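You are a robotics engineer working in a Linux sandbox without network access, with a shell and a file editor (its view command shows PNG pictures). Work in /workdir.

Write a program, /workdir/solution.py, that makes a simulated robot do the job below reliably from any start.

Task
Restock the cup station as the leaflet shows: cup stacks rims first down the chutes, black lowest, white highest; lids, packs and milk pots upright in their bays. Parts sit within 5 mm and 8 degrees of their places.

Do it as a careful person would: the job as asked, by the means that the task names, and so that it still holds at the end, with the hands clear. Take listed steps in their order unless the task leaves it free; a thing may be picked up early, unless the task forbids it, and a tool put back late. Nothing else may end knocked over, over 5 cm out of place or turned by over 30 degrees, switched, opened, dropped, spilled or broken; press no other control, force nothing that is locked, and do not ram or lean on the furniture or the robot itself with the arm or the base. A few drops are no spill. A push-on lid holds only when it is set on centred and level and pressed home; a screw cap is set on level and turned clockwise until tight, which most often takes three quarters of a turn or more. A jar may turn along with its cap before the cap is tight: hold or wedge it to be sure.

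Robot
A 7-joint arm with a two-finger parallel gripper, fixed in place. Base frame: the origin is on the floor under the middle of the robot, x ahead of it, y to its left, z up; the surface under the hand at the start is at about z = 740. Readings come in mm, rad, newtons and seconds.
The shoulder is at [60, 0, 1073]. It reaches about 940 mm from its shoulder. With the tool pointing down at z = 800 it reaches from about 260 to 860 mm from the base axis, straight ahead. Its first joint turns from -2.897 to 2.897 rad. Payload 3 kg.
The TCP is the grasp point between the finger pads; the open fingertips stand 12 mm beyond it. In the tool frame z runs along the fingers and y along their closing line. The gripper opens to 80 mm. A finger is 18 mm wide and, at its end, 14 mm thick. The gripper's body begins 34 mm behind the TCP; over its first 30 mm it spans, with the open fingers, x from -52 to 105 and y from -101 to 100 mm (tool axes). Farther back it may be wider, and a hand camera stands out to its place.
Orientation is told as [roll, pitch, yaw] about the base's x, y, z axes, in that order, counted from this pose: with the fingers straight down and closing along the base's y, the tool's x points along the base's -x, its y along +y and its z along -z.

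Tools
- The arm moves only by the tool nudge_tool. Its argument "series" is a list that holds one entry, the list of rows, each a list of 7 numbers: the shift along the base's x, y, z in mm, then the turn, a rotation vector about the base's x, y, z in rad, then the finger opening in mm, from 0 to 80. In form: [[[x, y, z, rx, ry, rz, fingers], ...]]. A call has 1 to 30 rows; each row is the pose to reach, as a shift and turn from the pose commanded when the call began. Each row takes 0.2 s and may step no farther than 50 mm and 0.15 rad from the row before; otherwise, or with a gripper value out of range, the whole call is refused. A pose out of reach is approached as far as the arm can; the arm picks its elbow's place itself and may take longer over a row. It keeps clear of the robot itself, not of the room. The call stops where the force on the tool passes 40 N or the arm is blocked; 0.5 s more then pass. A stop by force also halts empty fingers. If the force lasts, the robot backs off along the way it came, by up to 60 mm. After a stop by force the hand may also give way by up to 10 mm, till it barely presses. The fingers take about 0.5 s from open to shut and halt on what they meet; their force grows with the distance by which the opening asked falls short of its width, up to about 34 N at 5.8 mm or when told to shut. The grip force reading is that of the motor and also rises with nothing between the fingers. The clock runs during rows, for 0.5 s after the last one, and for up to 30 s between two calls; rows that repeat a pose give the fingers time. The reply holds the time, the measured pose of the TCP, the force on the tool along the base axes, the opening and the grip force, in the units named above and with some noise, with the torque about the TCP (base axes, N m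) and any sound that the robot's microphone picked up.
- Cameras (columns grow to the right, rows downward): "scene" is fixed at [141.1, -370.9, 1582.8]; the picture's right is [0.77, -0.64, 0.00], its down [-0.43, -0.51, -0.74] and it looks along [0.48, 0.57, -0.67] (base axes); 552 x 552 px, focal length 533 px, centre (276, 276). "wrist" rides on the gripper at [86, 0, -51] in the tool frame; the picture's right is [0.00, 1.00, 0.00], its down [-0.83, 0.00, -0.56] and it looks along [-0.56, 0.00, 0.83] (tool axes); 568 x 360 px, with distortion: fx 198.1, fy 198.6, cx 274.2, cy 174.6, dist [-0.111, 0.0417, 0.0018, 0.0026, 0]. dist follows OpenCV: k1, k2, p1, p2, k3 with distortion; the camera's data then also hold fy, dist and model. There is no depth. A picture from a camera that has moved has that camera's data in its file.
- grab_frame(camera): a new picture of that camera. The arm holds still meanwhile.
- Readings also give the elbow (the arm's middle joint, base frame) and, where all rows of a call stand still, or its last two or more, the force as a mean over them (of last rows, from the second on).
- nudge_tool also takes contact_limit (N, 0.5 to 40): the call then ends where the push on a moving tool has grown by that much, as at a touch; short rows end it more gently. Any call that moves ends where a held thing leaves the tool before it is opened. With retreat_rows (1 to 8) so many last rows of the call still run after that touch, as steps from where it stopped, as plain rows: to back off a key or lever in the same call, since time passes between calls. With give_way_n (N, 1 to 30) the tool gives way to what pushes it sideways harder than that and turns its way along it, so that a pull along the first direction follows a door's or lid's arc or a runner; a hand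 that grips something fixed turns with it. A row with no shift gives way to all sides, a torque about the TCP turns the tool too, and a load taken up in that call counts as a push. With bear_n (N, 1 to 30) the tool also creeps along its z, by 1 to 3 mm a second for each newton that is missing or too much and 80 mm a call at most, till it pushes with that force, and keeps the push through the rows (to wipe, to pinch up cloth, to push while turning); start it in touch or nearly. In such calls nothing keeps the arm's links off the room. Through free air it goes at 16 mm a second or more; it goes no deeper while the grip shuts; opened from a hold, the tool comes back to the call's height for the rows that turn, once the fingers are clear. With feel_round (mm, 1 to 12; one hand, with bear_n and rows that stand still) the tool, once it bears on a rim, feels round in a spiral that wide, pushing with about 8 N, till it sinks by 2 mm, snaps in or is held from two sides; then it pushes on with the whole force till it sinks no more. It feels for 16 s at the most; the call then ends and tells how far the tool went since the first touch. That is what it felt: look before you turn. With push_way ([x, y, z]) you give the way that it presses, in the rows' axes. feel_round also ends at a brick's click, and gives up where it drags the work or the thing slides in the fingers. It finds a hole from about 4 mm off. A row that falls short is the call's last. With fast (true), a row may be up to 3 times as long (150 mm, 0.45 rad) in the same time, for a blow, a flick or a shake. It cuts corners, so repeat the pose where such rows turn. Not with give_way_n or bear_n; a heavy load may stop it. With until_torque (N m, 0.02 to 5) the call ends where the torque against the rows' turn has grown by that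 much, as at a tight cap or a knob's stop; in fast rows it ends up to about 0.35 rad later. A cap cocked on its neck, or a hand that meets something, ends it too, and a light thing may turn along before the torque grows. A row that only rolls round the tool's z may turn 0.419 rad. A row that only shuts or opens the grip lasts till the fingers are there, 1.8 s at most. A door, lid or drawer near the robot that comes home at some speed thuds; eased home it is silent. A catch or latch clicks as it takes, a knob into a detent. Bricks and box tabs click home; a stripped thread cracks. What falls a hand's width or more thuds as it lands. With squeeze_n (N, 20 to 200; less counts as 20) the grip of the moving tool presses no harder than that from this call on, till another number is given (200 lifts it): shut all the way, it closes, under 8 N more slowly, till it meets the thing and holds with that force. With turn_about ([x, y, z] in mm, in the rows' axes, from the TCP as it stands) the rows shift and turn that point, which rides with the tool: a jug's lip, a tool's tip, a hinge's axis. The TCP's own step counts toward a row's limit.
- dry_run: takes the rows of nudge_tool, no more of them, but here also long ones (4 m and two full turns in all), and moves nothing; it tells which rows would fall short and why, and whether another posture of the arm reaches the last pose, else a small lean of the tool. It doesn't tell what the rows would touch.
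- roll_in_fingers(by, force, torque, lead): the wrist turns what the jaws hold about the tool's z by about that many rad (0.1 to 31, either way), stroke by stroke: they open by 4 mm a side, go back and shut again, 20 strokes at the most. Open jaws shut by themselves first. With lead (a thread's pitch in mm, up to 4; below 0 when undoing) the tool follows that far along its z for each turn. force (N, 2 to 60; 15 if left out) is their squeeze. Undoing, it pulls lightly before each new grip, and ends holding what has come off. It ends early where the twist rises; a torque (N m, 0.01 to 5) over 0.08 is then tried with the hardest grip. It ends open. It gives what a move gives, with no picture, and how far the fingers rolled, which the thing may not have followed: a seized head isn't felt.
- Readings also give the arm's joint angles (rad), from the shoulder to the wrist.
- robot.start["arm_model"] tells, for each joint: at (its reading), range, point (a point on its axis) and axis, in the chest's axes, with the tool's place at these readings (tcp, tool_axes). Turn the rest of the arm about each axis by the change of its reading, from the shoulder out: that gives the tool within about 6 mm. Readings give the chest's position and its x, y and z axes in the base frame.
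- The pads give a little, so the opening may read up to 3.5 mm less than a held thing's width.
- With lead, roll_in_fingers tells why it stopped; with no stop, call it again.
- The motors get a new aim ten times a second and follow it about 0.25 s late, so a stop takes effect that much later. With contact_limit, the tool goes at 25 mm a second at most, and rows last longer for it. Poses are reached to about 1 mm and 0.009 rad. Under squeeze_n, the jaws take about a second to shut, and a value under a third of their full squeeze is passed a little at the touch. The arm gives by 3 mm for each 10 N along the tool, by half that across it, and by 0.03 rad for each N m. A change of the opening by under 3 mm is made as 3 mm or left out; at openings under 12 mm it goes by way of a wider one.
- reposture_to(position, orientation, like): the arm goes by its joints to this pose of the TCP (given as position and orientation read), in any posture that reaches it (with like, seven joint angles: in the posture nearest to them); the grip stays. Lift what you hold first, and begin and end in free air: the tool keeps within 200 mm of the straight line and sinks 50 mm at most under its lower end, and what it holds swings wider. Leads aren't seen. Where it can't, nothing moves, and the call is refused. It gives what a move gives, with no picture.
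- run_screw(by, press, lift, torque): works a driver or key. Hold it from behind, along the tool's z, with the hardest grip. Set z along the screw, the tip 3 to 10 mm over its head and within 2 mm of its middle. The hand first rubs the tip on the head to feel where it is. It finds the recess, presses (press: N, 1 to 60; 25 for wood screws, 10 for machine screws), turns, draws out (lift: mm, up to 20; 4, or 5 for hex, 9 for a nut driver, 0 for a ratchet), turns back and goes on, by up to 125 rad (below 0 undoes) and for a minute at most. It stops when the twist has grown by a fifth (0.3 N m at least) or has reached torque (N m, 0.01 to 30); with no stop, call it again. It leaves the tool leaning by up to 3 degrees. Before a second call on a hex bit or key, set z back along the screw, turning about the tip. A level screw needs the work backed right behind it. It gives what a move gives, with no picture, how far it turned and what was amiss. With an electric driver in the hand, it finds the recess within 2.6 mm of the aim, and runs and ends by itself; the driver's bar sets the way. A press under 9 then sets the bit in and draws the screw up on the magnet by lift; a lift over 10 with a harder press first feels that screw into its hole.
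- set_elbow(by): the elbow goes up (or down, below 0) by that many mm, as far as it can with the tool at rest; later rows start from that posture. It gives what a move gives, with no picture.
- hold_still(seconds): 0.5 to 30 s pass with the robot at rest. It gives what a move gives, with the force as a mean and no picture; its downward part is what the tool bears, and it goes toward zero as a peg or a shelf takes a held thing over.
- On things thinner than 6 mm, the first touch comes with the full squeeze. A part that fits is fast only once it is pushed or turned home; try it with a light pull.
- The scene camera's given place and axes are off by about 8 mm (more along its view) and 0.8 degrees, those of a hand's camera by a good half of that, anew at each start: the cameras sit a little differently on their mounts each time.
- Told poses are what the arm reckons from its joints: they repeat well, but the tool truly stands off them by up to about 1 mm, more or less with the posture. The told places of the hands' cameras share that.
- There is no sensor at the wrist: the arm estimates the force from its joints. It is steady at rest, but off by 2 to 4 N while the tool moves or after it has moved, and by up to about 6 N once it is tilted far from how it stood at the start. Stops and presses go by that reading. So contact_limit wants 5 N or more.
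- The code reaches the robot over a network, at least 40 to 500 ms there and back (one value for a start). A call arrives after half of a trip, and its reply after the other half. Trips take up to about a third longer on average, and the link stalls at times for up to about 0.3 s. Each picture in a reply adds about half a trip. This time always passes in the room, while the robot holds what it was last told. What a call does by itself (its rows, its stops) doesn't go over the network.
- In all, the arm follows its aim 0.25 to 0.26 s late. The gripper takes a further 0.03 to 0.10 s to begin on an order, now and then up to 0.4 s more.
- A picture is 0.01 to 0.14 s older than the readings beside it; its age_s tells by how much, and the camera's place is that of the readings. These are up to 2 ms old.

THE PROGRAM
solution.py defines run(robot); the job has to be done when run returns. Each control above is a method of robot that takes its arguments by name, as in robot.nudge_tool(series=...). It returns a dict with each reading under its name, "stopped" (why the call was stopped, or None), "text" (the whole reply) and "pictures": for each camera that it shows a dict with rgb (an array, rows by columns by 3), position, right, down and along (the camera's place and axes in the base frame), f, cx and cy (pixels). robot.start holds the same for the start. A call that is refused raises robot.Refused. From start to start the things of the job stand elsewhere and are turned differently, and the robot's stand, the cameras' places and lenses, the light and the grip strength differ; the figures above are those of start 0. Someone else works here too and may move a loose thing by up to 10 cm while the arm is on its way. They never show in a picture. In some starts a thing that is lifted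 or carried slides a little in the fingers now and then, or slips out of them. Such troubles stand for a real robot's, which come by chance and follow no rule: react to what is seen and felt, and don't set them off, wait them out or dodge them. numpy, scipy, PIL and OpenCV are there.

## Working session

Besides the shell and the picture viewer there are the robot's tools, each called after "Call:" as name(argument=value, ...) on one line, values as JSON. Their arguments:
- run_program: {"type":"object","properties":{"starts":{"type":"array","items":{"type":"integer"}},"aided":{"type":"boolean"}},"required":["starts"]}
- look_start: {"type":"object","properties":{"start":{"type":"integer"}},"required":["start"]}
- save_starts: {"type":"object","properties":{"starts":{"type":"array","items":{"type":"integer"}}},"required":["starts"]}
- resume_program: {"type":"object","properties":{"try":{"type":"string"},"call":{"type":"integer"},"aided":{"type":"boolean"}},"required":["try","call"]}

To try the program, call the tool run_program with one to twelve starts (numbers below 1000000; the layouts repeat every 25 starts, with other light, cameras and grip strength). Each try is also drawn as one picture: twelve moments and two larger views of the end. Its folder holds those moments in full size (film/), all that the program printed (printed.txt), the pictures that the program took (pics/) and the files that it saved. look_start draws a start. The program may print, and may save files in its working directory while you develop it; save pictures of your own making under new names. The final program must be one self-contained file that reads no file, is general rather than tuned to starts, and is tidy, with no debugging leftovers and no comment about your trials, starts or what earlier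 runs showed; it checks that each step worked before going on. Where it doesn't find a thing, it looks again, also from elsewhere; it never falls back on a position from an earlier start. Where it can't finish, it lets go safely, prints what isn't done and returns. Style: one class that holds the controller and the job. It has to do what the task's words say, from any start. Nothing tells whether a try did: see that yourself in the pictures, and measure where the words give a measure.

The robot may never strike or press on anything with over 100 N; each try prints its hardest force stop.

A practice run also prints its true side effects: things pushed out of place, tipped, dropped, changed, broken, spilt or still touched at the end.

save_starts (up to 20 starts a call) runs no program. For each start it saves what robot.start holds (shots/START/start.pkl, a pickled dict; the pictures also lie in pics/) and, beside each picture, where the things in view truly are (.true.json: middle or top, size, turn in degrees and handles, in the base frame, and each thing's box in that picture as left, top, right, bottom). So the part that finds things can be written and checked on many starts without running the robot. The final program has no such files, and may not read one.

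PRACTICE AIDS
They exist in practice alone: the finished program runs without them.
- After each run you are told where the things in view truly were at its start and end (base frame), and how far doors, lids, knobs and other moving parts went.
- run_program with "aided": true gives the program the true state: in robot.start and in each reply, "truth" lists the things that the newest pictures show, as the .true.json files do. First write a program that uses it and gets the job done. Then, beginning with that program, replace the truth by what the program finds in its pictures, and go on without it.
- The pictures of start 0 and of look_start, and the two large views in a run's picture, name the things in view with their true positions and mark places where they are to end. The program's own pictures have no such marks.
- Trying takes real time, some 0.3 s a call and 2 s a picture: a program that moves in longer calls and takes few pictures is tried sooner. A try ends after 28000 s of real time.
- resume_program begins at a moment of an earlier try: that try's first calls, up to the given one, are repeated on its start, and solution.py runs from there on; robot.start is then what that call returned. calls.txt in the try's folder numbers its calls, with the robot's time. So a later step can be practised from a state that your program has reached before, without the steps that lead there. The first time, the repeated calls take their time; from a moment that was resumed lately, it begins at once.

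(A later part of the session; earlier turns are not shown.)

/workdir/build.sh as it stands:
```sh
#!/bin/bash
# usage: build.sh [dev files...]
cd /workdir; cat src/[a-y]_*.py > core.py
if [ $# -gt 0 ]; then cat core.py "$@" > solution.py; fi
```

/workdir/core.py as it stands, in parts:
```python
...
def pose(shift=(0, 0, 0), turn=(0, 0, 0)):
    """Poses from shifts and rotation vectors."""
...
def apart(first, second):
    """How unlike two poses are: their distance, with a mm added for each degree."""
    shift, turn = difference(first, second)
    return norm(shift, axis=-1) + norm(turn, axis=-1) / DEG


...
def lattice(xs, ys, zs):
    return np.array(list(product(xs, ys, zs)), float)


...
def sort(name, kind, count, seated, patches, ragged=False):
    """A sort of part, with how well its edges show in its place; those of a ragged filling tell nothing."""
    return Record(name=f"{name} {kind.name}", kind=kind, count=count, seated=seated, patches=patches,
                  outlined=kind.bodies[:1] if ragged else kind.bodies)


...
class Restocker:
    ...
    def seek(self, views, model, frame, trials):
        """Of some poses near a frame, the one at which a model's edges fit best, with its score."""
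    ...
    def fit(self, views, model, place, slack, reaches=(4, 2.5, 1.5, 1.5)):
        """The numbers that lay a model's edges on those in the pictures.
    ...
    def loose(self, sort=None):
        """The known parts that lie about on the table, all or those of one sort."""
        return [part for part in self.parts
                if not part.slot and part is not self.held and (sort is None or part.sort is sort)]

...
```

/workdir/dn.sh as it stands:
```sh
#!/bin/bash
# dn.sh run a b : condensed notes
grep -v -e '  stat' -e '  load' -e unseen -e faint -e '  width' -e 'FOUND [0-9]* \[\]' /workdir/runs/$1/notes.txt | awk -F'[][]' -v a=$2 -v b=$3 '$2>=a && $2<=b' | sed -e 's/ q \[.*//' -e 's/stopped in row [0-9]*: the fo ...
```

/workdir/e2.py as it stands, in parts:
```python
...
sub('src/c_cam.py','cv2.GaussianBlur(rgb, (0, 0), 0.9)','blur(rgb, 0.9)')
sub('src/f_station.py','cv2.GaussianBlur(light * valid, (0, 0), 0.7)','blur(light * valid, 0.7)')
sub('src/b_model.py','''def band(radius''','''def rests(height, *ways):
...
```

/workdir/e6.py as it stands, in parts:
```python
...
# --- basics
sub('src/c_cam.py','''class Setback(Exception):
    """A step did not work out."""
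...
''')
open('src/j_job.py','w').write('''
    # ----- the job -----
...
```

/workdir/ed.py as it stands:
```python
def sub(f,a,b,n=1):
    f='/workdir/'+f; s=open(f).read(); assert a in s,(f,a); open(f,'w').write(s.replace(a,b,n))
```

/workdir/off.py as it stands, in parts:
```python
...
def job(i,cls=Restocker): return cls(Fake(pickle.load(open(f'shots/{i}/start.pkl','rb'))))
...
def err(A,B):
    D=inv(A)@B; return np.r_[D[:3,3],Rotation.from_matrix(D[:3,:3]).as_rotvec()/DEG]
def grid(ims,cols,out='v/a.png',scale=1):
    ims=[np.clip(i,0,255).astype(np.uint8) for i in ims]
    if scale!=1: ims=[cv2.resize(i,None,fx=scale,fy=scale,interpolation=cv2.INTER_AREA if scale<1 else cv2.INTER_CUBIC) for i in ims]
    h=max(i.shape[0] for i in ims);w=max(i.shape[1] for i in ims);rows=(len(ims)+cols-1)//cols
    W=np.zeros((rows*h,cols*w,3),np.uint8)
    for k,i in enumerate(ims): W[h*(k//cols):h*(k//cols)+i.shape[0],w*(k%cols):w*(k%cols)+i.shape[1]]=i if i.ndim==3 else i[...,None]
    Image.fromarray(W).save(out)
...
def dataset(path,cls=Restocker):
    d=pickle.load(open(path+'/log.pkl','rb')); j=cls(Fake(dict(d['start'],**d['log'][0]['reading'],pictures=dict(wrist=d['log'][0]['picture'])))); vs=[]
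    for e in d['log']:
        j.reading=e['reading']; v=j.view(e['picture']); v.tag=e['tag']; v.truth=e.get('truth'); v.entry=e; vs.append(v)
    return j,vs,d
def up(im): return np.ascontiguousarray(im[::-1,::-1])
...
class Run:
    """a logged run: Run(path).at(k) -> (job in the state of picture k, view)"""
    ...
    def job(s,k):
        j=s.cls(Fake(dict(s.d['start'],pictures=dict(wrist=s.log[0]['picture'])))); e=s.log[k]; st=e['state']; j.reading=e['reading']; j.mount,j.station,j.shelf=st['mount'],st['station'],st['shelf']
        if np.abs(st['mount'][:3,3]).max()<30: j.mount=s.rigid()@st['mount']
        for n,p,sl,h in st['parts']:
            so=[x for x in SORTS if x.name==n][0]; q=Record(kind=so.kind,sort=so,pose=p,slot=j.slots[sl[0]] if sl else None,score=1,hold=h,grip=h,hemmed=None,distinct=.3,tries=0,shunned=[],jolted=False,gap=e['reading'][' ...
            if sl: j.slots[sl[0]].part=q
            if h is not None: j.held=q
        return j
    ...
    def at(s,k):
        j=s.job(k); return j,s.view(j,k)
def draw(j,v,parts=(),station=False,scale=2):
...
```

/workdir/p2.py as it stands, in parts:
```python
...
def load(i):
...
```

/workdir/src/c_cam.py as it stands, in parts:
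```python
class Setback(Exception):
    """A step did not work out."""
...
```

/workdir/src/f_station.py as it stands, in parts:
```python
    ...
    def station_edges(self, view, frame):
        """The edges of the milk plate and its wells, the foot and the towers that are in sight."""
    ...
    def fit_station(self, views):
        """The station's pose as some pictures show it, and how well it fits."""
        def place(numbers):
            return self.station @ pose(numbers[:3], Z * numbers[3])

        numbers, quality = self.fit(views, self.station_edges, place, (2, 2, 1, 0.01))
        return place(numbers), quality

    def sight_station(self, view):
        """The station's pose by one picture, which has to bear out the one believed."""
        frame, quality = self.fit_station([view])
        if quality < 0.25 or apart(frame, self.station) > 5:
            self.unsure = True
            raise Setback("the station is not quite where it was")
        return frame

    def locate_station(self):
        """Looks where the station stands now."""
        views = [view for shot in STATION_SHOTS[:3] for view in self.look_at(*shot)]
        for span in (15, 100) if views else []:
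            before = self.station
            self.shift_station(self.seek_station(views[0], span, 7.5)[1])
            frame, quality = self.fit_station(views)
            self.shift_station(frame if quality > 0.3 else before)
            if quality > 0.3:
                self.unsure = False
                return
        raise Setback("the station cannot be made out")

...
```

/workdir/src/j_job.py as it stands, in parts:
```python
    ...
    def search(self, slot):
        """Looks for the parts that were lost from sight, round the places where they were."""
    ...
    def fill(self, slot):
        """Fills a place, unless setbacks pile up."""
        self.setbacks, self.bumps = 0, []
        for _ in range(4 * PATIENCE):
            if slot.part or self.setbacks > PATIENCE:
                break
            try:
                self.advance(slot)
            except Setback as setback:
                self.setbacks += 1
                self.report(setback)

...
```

View /workdir/v/a.png

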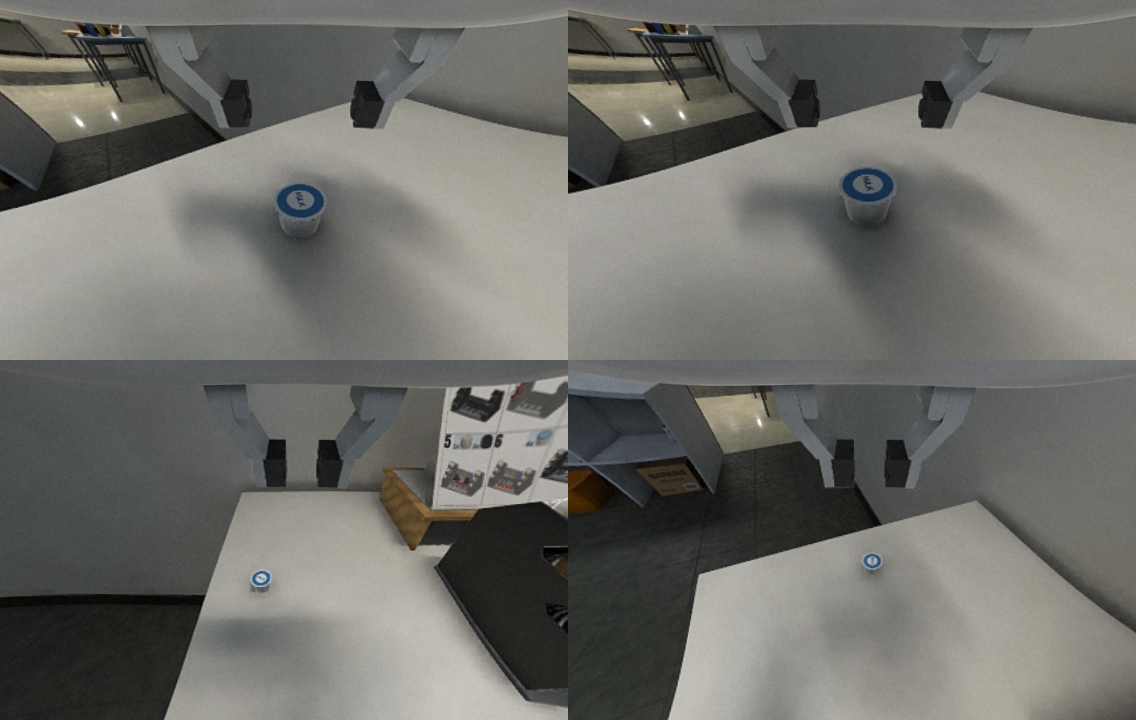

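```bash
cd /workdir; cat p10.py | head -40; python - <<'E'
from off import *
rng=np.random.default_rng(0); fr=[]
import re
for i in range(1,25):
    j,vs,d=dataset(f'runs/009_start{i}') if False else (None,None,None)
names=sorted(glob.glob('runs/02[01]_start*/log.pkl')+glob.glob('runs/01[6789]_start*/log.pkl')); seen={}
for n in names:
    L=int(re.search(r'start(\d+)',n).group(1))%25
    if L in seen: continue
    try: d=pickle.load(open(n,'rb'))
    except Exception: continue
    e=[e for e in d['log'] if len(e['state']['parts'])==19][:1]
    if not e: continue
    seen[L]=[(nm,p[:3,3]) for nm,p,_,_ in e[0]['state']['parts']]
out=[]
for L,P in seen.items():
    for nm,p in P:
        z=110 if 'cup' in nm else 74 if 'pack' in nm else 35 if 'lid' in nm else 23
        a=rng.random(500)*6.283; r=rng.uniform(40,100,500)
        D=norm(p+z*Z+np.c_[r*np.cos(a),r*np.sin(a),0*a]-(60,0,1073),axis=1); out.append(((D>900).mean(),(D>930).mean(),(D>950).mean(),norm(p+z*Z-(60,0,1073))))
out=np.array(out); print(len(seen),out[:,:3].mean(0)*100,np.sort(out[:,3])[-10:])
E
```

```text
from p2 import *
import os,warnings; warnings.simplefilter("ignore")
from p9 import setq
# offline dry run of the job's decisions
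class Dry(Restocker):
    def say(s,t): s.out.append(t)
    def name(s,p): return p.sort.name[:2]+p.kind.name[0].upper()+str(carry(inv(s.home),[p.pose[:3,3]])[0,:2].round().astype(int).tolist()).replace(' ','')
    def travel(s,q):
        t=time.time(); r=s.find_route(q); os.environ.get('ROUTE') and s.held and s.held.kind.name in os.environ['ROUTE'] and s.say('>'.join('%d,%d,%d'%tuple(F[:3,3]/10)+(f'/{np.arccos(min(F[2,2],1))/DEG:.0f}' if F[2,2]<.99 else '') for F in inv(s.station)@s.forward(np.vstack([s.joints(),r]))[0]@s.held.hold)+f' {time.time()-t:.0f}s'); setq(s,q,s.reading['grip_width'])
        if time.time()-t>8: s.say(f'(route {time.time()-t:.0f}s)')
    def withdraw(s): pass
    def forget(s,p): pass
    def grip(s,o): s.reading=dict(s.reading,grip_width=o)
    def take(s,plan):
        p=plan.part; s.grip(plan.opening); s.travel(plan.joints); ax=plan.hold[:3,2]; p.hold=p.grip=p.caught=PADS@pose(turn=np.cross(ax,unit(ax*(1,0,1))))@inv(PADS)@plan.hold; p.hemmed=None; p.tries=0; p.shunned=[]; p.gap=plan.opening-PICK_GAP-1; s.grip(p.gap); s.held=p; setq(s,plan.low_joints,p.gap)
        if not s.errand:
            g=inv(plan.hold)@DOWN if 0 else inv(plan.hold)@PADS@inv(DOWN); a=Rotation.from_matrix(g[:3,:3]).as_euler('ZYX',degrees=True)
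            s.say(f'RESCUE {s.name(p)} r{plan.room:.0f} lv{g[2,3]:.0f} sk{a[0]:.0f} le{a[1]:.0f} ro{a[2]:.0f}')
        elif plan.room<5: s.say(f'pick{s.name(p)} r{plan.room:.0f}')
    def put(s,slot,plan):
        s.travel(plan.low_joints); setq(s,plan.joints,40); p=s.held; s.held=None; p.slot=slot; slot.part=p; p.pose=s.station@slot.seat; s.grip(plan.opening)
        n=[k for k,x in enumerate(s.slots) if x is slot][0]
        s.say(f'{n}'+(f'(r{plan.room:.0f})' if plan.room<4 else ''))
    def set_down(s):
        p=s.held; plan=s.plan_set_down(p)
        if not plan: raise Setback('no set down')
        s.travel(plan.low_joints); setq(s,plan.joints,p.gap+16); s.held=None; p.pose=plan.frame; p.hemmed=None; s.say(f'->{s.name(p)} r{plan.room:.0f}')
    def slide_station(s,goal):
        q,ok=s.postures((s.station@pose(150*Z)@DIVIDER)[None]); q2,ok2=s.postures(np.array([s.station@DIVIDER,goal@DIVIDER])); s.grip(16); s.travel(q[0])
        s.say(f'SLIDE {err(s.home,goal)[:2]} {ok.all() and ok2.all()} {s.strain(q2).max():.1f}'); s.shift_station(goal); setq(s,s.postures((s.station@pose(150*Z)@DIVIDER)[None])[0][0],16)
    def report(s,t):
        s.say(f'!!{t}'); s.n+=1
        if s.n>3: raise RuntimeError
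if __name__=='__main__':
  for i in map(int,sys.argv[1:]):
    j=load(i); j.__class__=Dry; j.out=[]; j.n=0; j.robot.Refused=KeyError; t=time.time()
    try:
        for st in j.slots: j.fill(st)
    except RuntimeError: pass
    print(i,f'{time.time()-t:.0f}s',' '.join(j.out),flush=True)
21 [4.74 2.75 1.75] [913.77 920.74 928.4  928.88 930.25 933.38 936.18 936.27 941.29 945.9 ]
```

```bash
cd /workdir; python - <<'E'
from off import *
r=Run('021_start101'); ims=[]
for k in (126,163,164,166):
    j,v=r.at(k); ims.append(up(draw(j,v,[j.held],station=True,scale=1))); print(k,len(j.station_edges(v,j.station)))
grid(ims,2)
E
./dn.sh 021_start101 165 190 | grep -v 'posture off'; for f in runs/021_start1*/notes.txt runs/019*/notes.txt; do grep ' stat ' $f | awk '{print $3}'; done | sort -n | awk '{a[NR]=$1} END {print NR, a[1],a[10],a[15],a[20],a[30],a[50],a[int(NR/2)]}'
```

```text
126 67
163 88
164 112
166 110
[165] STOP touch [1.3, -0.5, 1.3] [ 62. -33. 112.]
[165] ! the black lid met something on its way down
[165] PUT [13] room 4.93
[167] STOP touch [0.5, -1.1, 0] [ 64. -28. 117.]
[167] ! the black lid met something on its way down
[167] PUT [13] room 7.36
[168] ! the black lid has slid in the fingers
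[168] SET DOWN
[168] REFUSED [ 2.4 0.7 -1.4 2.8 0.9 0.5 0.8] [ 2.7 1.4 -1.6 2.8 1.2 1.1 0.6]
[168] ! the arm refuses a move: it found no way there; nothing moved
[168] SET DOWN
[168] REFUSED [ 2.9 0.5 -2. 2.9 0.3 0.5 1.3] [ 2.3 1.2 -2. 2.8 0.8 1.1 0.3]
[168] ! the arm does not take the planned posture
[168] SET DOWN
[170] STOP touch [0.2, 0.6, 2.6] [396. 27. 45.]
[170] at [400. 30. 0.]
[173] FOUND 19 [('black lid', [402, 29, 0], 0.77, 1.0)]
[173] TAKE white lid [ 292. -147. 0.] room 12.0 level 35.0 slr [ 0. -20. 0.]
[177] PUT [14] room 6.4
[181] TAKE milk pot [-218. -219. 0.] room 12.0 level 23.0 slr [ 0. -15. 0.]
[185] PUT [15] room 7.5
[189] TAKE milk pot [ -36. -212. 0.] room 12.0 level 23.0 slr [ 0. 35. 0.]
852 0.0 0.24 0.31 0.43 0.5 0.57 0.82
```

View /workdir/v/a.png

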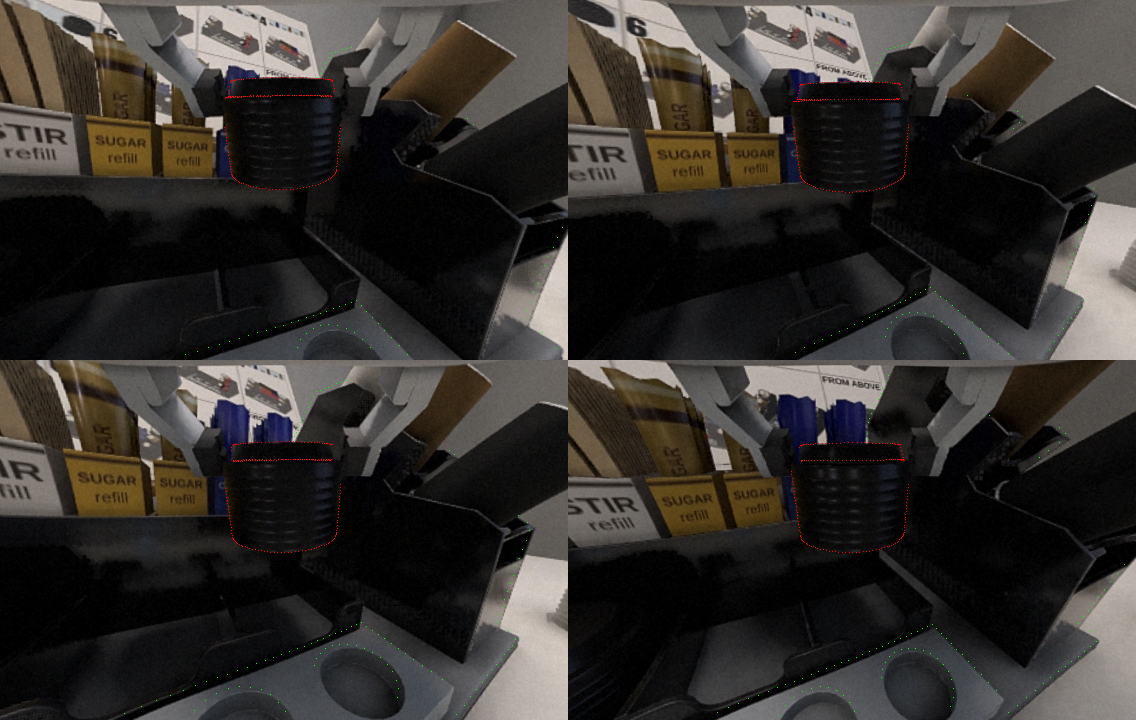

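```bash
cd /workdir; cat > x5.py <<'E'
from off import *
def variants(j,v):
    out=[]
    def place(n): return base@pose(n[:3],Z*n[3])
    base=j.station
    for reaches in ((4,2.5,1.5,1.5),(9,6,4,2.5,1.5,1.5)):
        n,q=j.fit([v],j.station_edges,place,(2,2,1,.01),reaches); out.append((q,err(j.station,place(n))[[0,1,2,5]]))
    st=pose(lattice(*[np.arange(-4.5,4.6,.75)]*2,(-2,-1,0,1,2)))
    base=j.seek([v],lambda *s:j.station_edges(*s)[::2],j.station,j.station@st)[1]
    n,q=j.fit([v],j.station_edges,place,(2,2,1,.01)); out.append((q,err(j.station,place(n))[[0,1,2,5]]))
    return out
for a in sys.argv[1:]:
    name,ks=a.split(':'); r=Run(name)
    for k in map(int,ks.split(',')):
        j,v=r.at(k); print(name,k,len(j.station_edges(v,j.station)),*['%.2f %s'%(q,np.round(e,1)) for q,e in variants(j,v)],sep=' | ')
E
for d in runs/021_start1* runs/019* runs/020*; do grep ' stat ' $d/notes.txt | awk -v d=$(basename $d) '$3<0.56 {gsub(/[][]/,"",$1); s=s (s?",":"") $1-1} END {if (s) print d":"s}'; done > v/low.txt; cat v/low.txt | tr '\n' ' '; echo; python x5.py $(cat v/low.txt) | cut -c4-150
```

```text
021_start100:134 021_start101:80,81,126,130,134,135,139,143,147,151,155,159,164,165,166 021_start102:117 021_start103:157,158 021_start104:489 021_start105:136,168 021_start109:93,94,142,143 021_start110:144,145 019_start43:77,78 019_start45:147,148 019_start46:40,41,44,45,109,160,161 019_start51:77,78 020_start52:135,404,405 020_start54:124,125,222 020_start59:113,114,481 020_start61:227,231 
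_start100 | 134 | 67 | 0.40 [ 0.7 -0.5  0.1  0. ] | 0.40 [ 0.7 -0.5  0.1  0. ] | 0.40 [ 0.7 -0.5  0.1  0.1]
_start101 | 80 | 136 | 0.50 [-0.3  0.5  0.6  0. ] | 0.50 [-0.3  0.5  0.6  0. ] | 0.52 [-0.4  0.5  0.8  0.1]
_start101 | 81 | 131 | 0.49 [-0.3  0.5  0.6 -0. ] | 0.49 [-0.3  0.5  0.6 -0. ] | 0.51 [-0.6  0.4  0.8  0.1]
_start101 | 126 | 67 | 0.21 [ 0.3  0.3 -0.4  0.2] | 0.76 [ 1.3 -2.9 -1.7  0.3] | 0.86 [ 2.4 -2.  -2.7  0.1]
_start101 | 130 | 84 | 0.13 [ 1.2  0.8 -0.9 -0.2] | 0.82 [ 1.9 -2.4 -2.3  0.2] | 0.89 [ 2.4 -2.  -2.8  0.1]
_start101 | 134 | 82 | 0.28 [ 0.   0.2 -0.1  0.3] | 0.82 [ 2.8 -2.1 -2.2  0.1] | 0.93 [ 3.4 -1.7 -2.7  0. ]
_start101 | 135 | 105 | 0.24 [ 0.1  0.1 -0.3  0.3] | 0.84 [ 2.5 -2.3 -1.9  0.1] | 0.82 [ 3.  -2.  -2.2 -0. ]
_start101 | 139 | 72 | 0.20 [ 0.  -0.1 -0.1  0.4] | 0.72 [ 2.  -2.7 -1.8  0.2] | 0.90 [ 3.  -1.8 -2.7 -0. ]
_start101 | 143 | 74 | 0.19 [ 0.1 -0.2 -0.   0.3] | 0.74 [ 2.1 -2.8 -1.7  0.1] | 0.81 [ 3.1 -2.  -2.5 -0. ]
_start101 | 147 | 90 | 0.22 [-0.1  0.4 -0.2  0.2] | 0.86 [ 2.4 -2.2 -2.6  0.1] | 0.91 [ 2.7 -2.  -2.8  0.1]
_start101 | 151 | 85 | 0.19 [0.3 0.4 0.1 0.2] | 0.82 [ 2.1 -2.4 -1.9  0.1] | 0.84 [ 2.6 -2.  -2.3 -0. ]
_start101 | 155 | 84 | 0.19 [ 0.2  0.6 -0.3  0.3] | 0.81 [ 2.3 -2.1 -2.4  0.1] | 0.93 [ 2.7 -1.7 -2.8  0.1]
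_start101 | 159 | 73 | 0.16 [0.3 0.2 0.1 0. ] | 0.75 [ 2.  -2.6 -1.9  0.2] | 0.82 [ 2.8 -1.9 -2.6  0.1]
_start101 | 164 | 112 | 0.29 [ 3.1  2.  -1.8 -0.4] | 0.83 [ 2.1 -2.  -1.8  0.1] | 0.80 [ 2.4 -1.8 -2.   0. ]
_start101 | 165 | 110 | 0.33 [ 1.5  2.3 -1.9 -0.4] | 0.93 [ 0.8 -1.9 -2.3  0.1] | 0.93 [ 0.9 -1.9 -2.4  0.1]
_start101 | 166 | 110 | 0.29 [ 0.8  1.9 -0.7 -0.6] | 0.91 [ 0.5 -1.8 -1.8  0.1] | 0.92 [ 0.6 -1.8 -1.9  0.1]
_start102 | 117 | 64 | 0.55 [-0.1  0.1 -0.2 -0.1] | 0.55 [-0.1  0.1 -0.2 -0.1] | 0.55 [-0.1  0.1 -0.2 -0.1]
_start103 | 157 | 69 | 0.46 [ 0.4  0.3  0.1 -0. ] | 0.46 [ 0.4  0.3  0.1 -0. ] | 0.39 [1.1 0.9 1.7 0. ]
_start103 | 158 | 64 | 0.47 [-0.2 -0.1  0.3  0.1] | 0.47 [-0.2 -0.1  0.3  0.1] | 0.48 [ 0.1  0.1  0.7 -0. ]
_start104 | 489 | 90 | 0.54 [ 0.6 -0.8  0.7 -0. ] | 0.54 [ 0.6 -0.8  0.7 -0. ] | 0.54 [ 0.6 -1.   0.5  0. ]
_start105 | 136 | 47 | 0.52 [-0.  -0.2  0.1  0.1] | 0.52 [-0.  -0.2  0.1  0.1] | 0.51 [-0.5 -1.2 -1.9  0.1]
_start105 | 168 | 89 | 0.55 [ 0.2 -0.2  0.2  0.1] | 0.55 [ 0.2 -0.2  0.2  0.1] | 0.55 [ 0.2 -0.2  0.2  0.1]
_start109 | 93 | 210 | 0.45 [-0.6  0.3 -0.3  0.1] | 0.45 [-0.6  0.3 -0.3  0.1] | 0.45 [-0.6  0.3 -0.4  0.1]
_start109 | 94 | 179 | 0.44 [-0.4  0.   0.1  0.2] | 0.45 [-0.5 -0.  -0.   0.2] | 0.45 [-0.5 -0.1 -0.2  0.2]
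_start109 | 142 | 71 | 0.49 [0.5 0.1 0.3 0.1] | 0.49 [0.5 0.1 0.3 0.1] | 0.47 [1.  0.9 1.9 0.1]
_start109 | 143 | 57 | 0.43 [ 0.2 -0.2 -0.2  0. ] | 0.43 [ 0.2 -0.2 -0.2  0. ] | 0.41 [0.8 0.8 1.8 0.1]
_start110 | 144 | 69 | 0.56 [ 0.4 -0.4  0.2  0. ] | 0.56 [ 0.4 -0.4  0.2  0. ] | 0.51 [1.  0.4 1.8 0.1]
_start110 | 145 | 65 | 0.54 [ 0.4 -0.3  0.1  0.1] | 0.54 [ 0.4 -0.3  0.1  0.1] | 0.55 [0.7 0.1 1.1 0. ]
_start43 | 77 | 214 | 0.48 [ 0.4  0.1 -0.2  0. ] | 0.48 [ 0.4  0.1 -0.2  0. ] | 0.48 [ 0.4  0.1 -0.2  0. ]
_start43 | 78 | 174 | 0.50 [ 0.1 -0.6 -0.1  0.2] | 0.49 [ 0.2 -0.5 -0.1  0.2] | 0.50 [ 0.1 -0.6 -0.1  0.2]
_start45 | 147 | 70 | 0.42 [-0.1 -0.4  0.5  0. ] | 0.42 [-0.1 -0.4  0.5  0. ] | 0.40 [-0.8 -1.6 -1.9  0.1]
_start45 | 148 | 57 | 0.39 [ 0.1 -0.2  0.3 -0. ] | 0.39 [ 0.1 -0.2  0.3 -0. ] | 0.41 [ 0.2  0.1  0.9 -0. ]
_start46 | 40 | 60 | 0.31 [-0.3  0.   0.1 -0.1] | 0.31 [-0.3  0.   0.1 -0.1] | 0.25 [-0.1  3.7  0.9 -0.4]
_start46 | 41 | 4 | 0.00 [-0.   0.3  0.   0. ] | 0.00 [-0.   0.3  0.   0. ] | 0.25 [ 4.7  2.2 -2.  -0. ]
_start46 | 44 | 63 | 0.30 [-0.2 -0.2  0.1 -0. ] | 0.30 [-0.2 -0.2  0.1 -0. ] | 0.30 [-0.3 -1.1  1.1  0. ]
_start46 | 45 | 21 | 0.43 [-0.4  0.7  0.1 -0. ] | 0.43 [-0.4  0.7  0.1 -0. ] | 0.25 [ 2.1 -0.7 -2.  -0.1]
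_start46 | 109 | 161 | 0.53 [0.1 0.8 0.2 0.2] | 0.53 [0.1 0.8 0.2 0.2] | 0.53 [-0.   0.6 -0.7  0.1]
_start46 | 160 | 72 | 0.53 [0.  0.4 0.5 0. ] | 0.53 [0.  0.4 0.5 0. ] | 0.52 [ 0.2  0.6  0.8 -0. ]
_start46 | 161 | 70 | 0.53 [ 0.   0.5  0.3 -0.1] | 0.53 [ 0.   0.5  0.3 -0.1] | 0.53 [ 0.2  0.7  0.6 -0.1]
_start51 | 77 | 153 | 0.55 [ 0.4  0.1 -0.1 -0.1] | 0.55 [ 0.4  0.1 -0.1 -0.1] | 0.55 [ 0.4  0.1 -0.1 -0.1]
_start51 | 78 | 134 | 0.52 [ 0.4 -0.4  0.2  0.1] | 0.52 [ 0.4 -0.4  0.2  0.1] | 0.52 [ 0.4 -0.4  0.3  0.1]
_start52 | 135 | 168 | 0.54 [ 0.  -0.1 -0.3  0.1] | 0.54 [ 0.  -0.1 -0.3  0.1] | 0.54 [-0.  -0.1 -0.2  0.1]
_start52 | 404 | 64 | 0.42 [ 0.8 -0.3  0.1 -0. ] | 0.42 [ 0.8 -0.3  0.1 -0. ] | 0.42 [ 1.1  0.1  0.9 -0. ]
_start52 | 405 | 50 | 0.50 [ 0.4 -0.4 -0.   0. ] | 0.50 [ 0.4 -0.4 -0.   0. ] | 0.52 [ 0.5 -0.2  0.5  0. ]
_start54 | 124 | 160 | 0.50 [-1.3 -0.3 -0.5  0.1] | 0.50 [-1.3 -0.3 -0.5  0.1] | 0.50 [-1.3 -0.3 -0.6  0.1]
_start54 | 125 | 139 | 0.55 [-0.7 -0.6 -0.3  0.1] | 0.55 [-0.7 -0.6 -0.3  0.1] | 0.53 [-0.7 -0.6 -0.1  0.1]
_start54 | 222 | 33 | 0.52 [ 0.2 -1.   0.2 -0.1] | 0.52 [ 0.2 -1.   0.2 -0.1] | 0.45 [-0.4 -2.  -1.9 -0. ]
_start59 | 113 | 195 | 0.49 [0.6 1.1 0.1 0.2] | 0.49 [0.6 1.1 0.1 0.2] | 0.49 [0.6 1.1 0.1 0.2]
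_start59 | 114 | 179 | 0.48 [ 0.6  0.8 -0.3  0.1] | 0.48 [ 0.6  0.8 -0.3  0.1] | 0.49 [ 0.6  0.9 -0.5  0.1]
_start59 | 481 | 127 | 0.50 [-0.   1.   0.2  0.1] | 0.50 [-0.   1.   0.2  0.1] | 0.51 [-0.   1.   0.2  0.1]
_start61 | 227 | 53 | 0.48 [-0.   0.5  0.4  0. ] | 0.48 [-0.   0.5  0.4  0. ] | 0.49 [-0.4  1.   1.4  0. ]
_start61 | 231 | 56 | 0.55 [ 0.5 -0.3  0.7 -0.2] | 0.55 [ 0.5 -0.3  0.7 -0.2] | 0.58 [ 0.4 -0.   1.2 -0.2]
```

```bash
cd /workdir; python - <<'E'
from ed import sub
sub('src/f_station.py','''        numbers, quality = self.fit(views, self.station_edges, place, (2, 2, 1, 0.01))
        return place(numbers), quality

    def sight_station(self, view):
        """The station's pose by one picture, which has to bear out the one believed."""
        frame, quality = self.fit_station([view])
        if quality < 0.25 or apart(frame, self.station) > 5:
            self.unsure = True
            raise Setback("the station is not quite where it was")
        return frame
''','''        numbers, quality = max((self.fit(views, self.station_edges, place, (2, 2, 1, 0.01), (*first, 4, 2.5, 1.5, 1.5))
                                for first in ((), (9, 6))), key=lambda fit: fit[1])
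        return place(numbers), quality

    def sight_station(self, view):
        """The station's pose by one picture, which has to bear out the one believed unless that was just checked."""
        frame, quality = self.fit_station([view])
        if quality > 0.25 and apart(frame, self.station) < 8:
            return frame
        if self.checks > 1:
            return self.station
        self.unsure = True
        raise Setback("the station is not quite where it was")
''')
sub('src/f_station.py','''                self.unsure = False
                return
''','''                self.unsure, self.checks = False, self.checks + 1
                return
''')
sub('src/c_cam.py','''        self.unsure = False
''','''        self.unsure = False
        self.checks = 0
''')
sub('src/j_job.py','self.setbacks, self.bumps = 0, []','self.setbacks, self.checks, self.bumps = 0, 0, []')
E
./build.sh; ./dn.sh 021_start104 68 230 | grep -v -e 'posture off' | head -50; python - <<'E'
from off import *
r=Run('021_start104'); ims=[]
for k in (76,77,78,88,89,90):
    j,v=r.at(k); j2=r.job(95); ims.append(up(draw(j,v,[p for p in j2.loose() if 'stirrer' in p.sort.name and k>78],scale=1)))
grid(ims,2)
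E
```

```text
[70] FOUND 19 [('sugar pack', [-339, -166, 0], 1.04, 1.0)]
[70] SLIDE [-0. 0. 0. 0. 0. 0.]
[71] slid [-3.1, 12.1, 2.7]
[74] TAKE stirrer pack [ -51. -153. 0.] room 12.0 level 74.0 slr [ 0. -10. 0.]
[78] PUT [6] room 12.0
[78] STOP the held thing left the tool; the commanded pose is now the measured o [-1.8, 0, -0.5] [-80. -56. 210.]
[78] ! the stirrer pack slipped out of the fingers
[87] HUNT ['stirrer pack']
[94] FOUND 19 [('stirrer pack', [-58, -46, 70], 0.84, -0.5)]
[94] TAKE stirrer pack [383. 163. 0.] room 12.0 level 74.0 slr [ 0. -10. 0.]
[98] PUT [6] room 12.0
[101] DRAG stirrer pack [-58. -46. 70.] room 12.0 way [50. -0.1 0. ]
[103] STOP touch [-2.3, -0.8, 2] [-33. -36. 91.]
[103] dragged [-1.5, 1.6, 0.8] 
[112] HUNT ['stirrer pack']
[119] FOUND 19 [('stirrer pack', [-59, -36, 69], 0.8, -0.5)]
[119] ! there is no way to bring a stirrer pack to its place
[128] HUNT ['stirrer pack']
[135] FOUND 19 [('stirrer pack', [-60, -36, 68], 0.78, -0.4)]
[135] DRAG stirrer pack [-60. -36. 68.] room 12.0 way [48.3 12.8 0. ]
[137] STOP touch [-1.9, 1.1, 1.8] [-31. -35. 88.]
[137] dragged [0.2, 2, 1.1] 
[146] HUNT ['stirrer pack']
[153] FOUND 19 [('stirrer pack', [-58, -30, 70], 0.82, -0.5)]
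[153] ! there is no way to bring a stirrer pack to its place
[162] HUNT ['stirrer pack']
[169] FOUND 19 [('stirrer pack', [-58, -30, 70], 0.88, -0.5)]
[169] DRAG stirrer pack [-58. -30. 70.] room 12.0 way [ 48.3 -13. 0. ]
[171] ! the fingers did not come down on the stirrer pack
[180] HUNT ['stirrer pack']
[187] FOUND 19 [('stirrer pack', [-58, -35, 69], 0.82, -0.5)]
[187] DRAG stirrer pack [-58. -35. 69.] room 12.0 way [ 48.3 -13. 0. ]
[189] ! the fingers did not come down on the stirrer pack
[198] HUNT ['stirrer pack']
[205] FOUND 19 [('stirrer pack', [-58, -34, 69], 0.87, -0.5)]
[205] DRAG stirrer pack [-58. -34. 69.] room 12.0 way [ 48.3 -13. 0. ]
[207] STOP touch [-1.6, 1.6, 1.2] [-33. -33. 89.]
[207] dragged [-1.5, 0.4, 0.3] 
[216] HUNT ['stirrer pack']
[223] FOUND 19 [('stirrer pack', [-58, -32, 69], 0.78, -0.5)]
[223] ! there is no way to bring a stirrer pack to its place
[226] HUNT ['stirrer pack']
```

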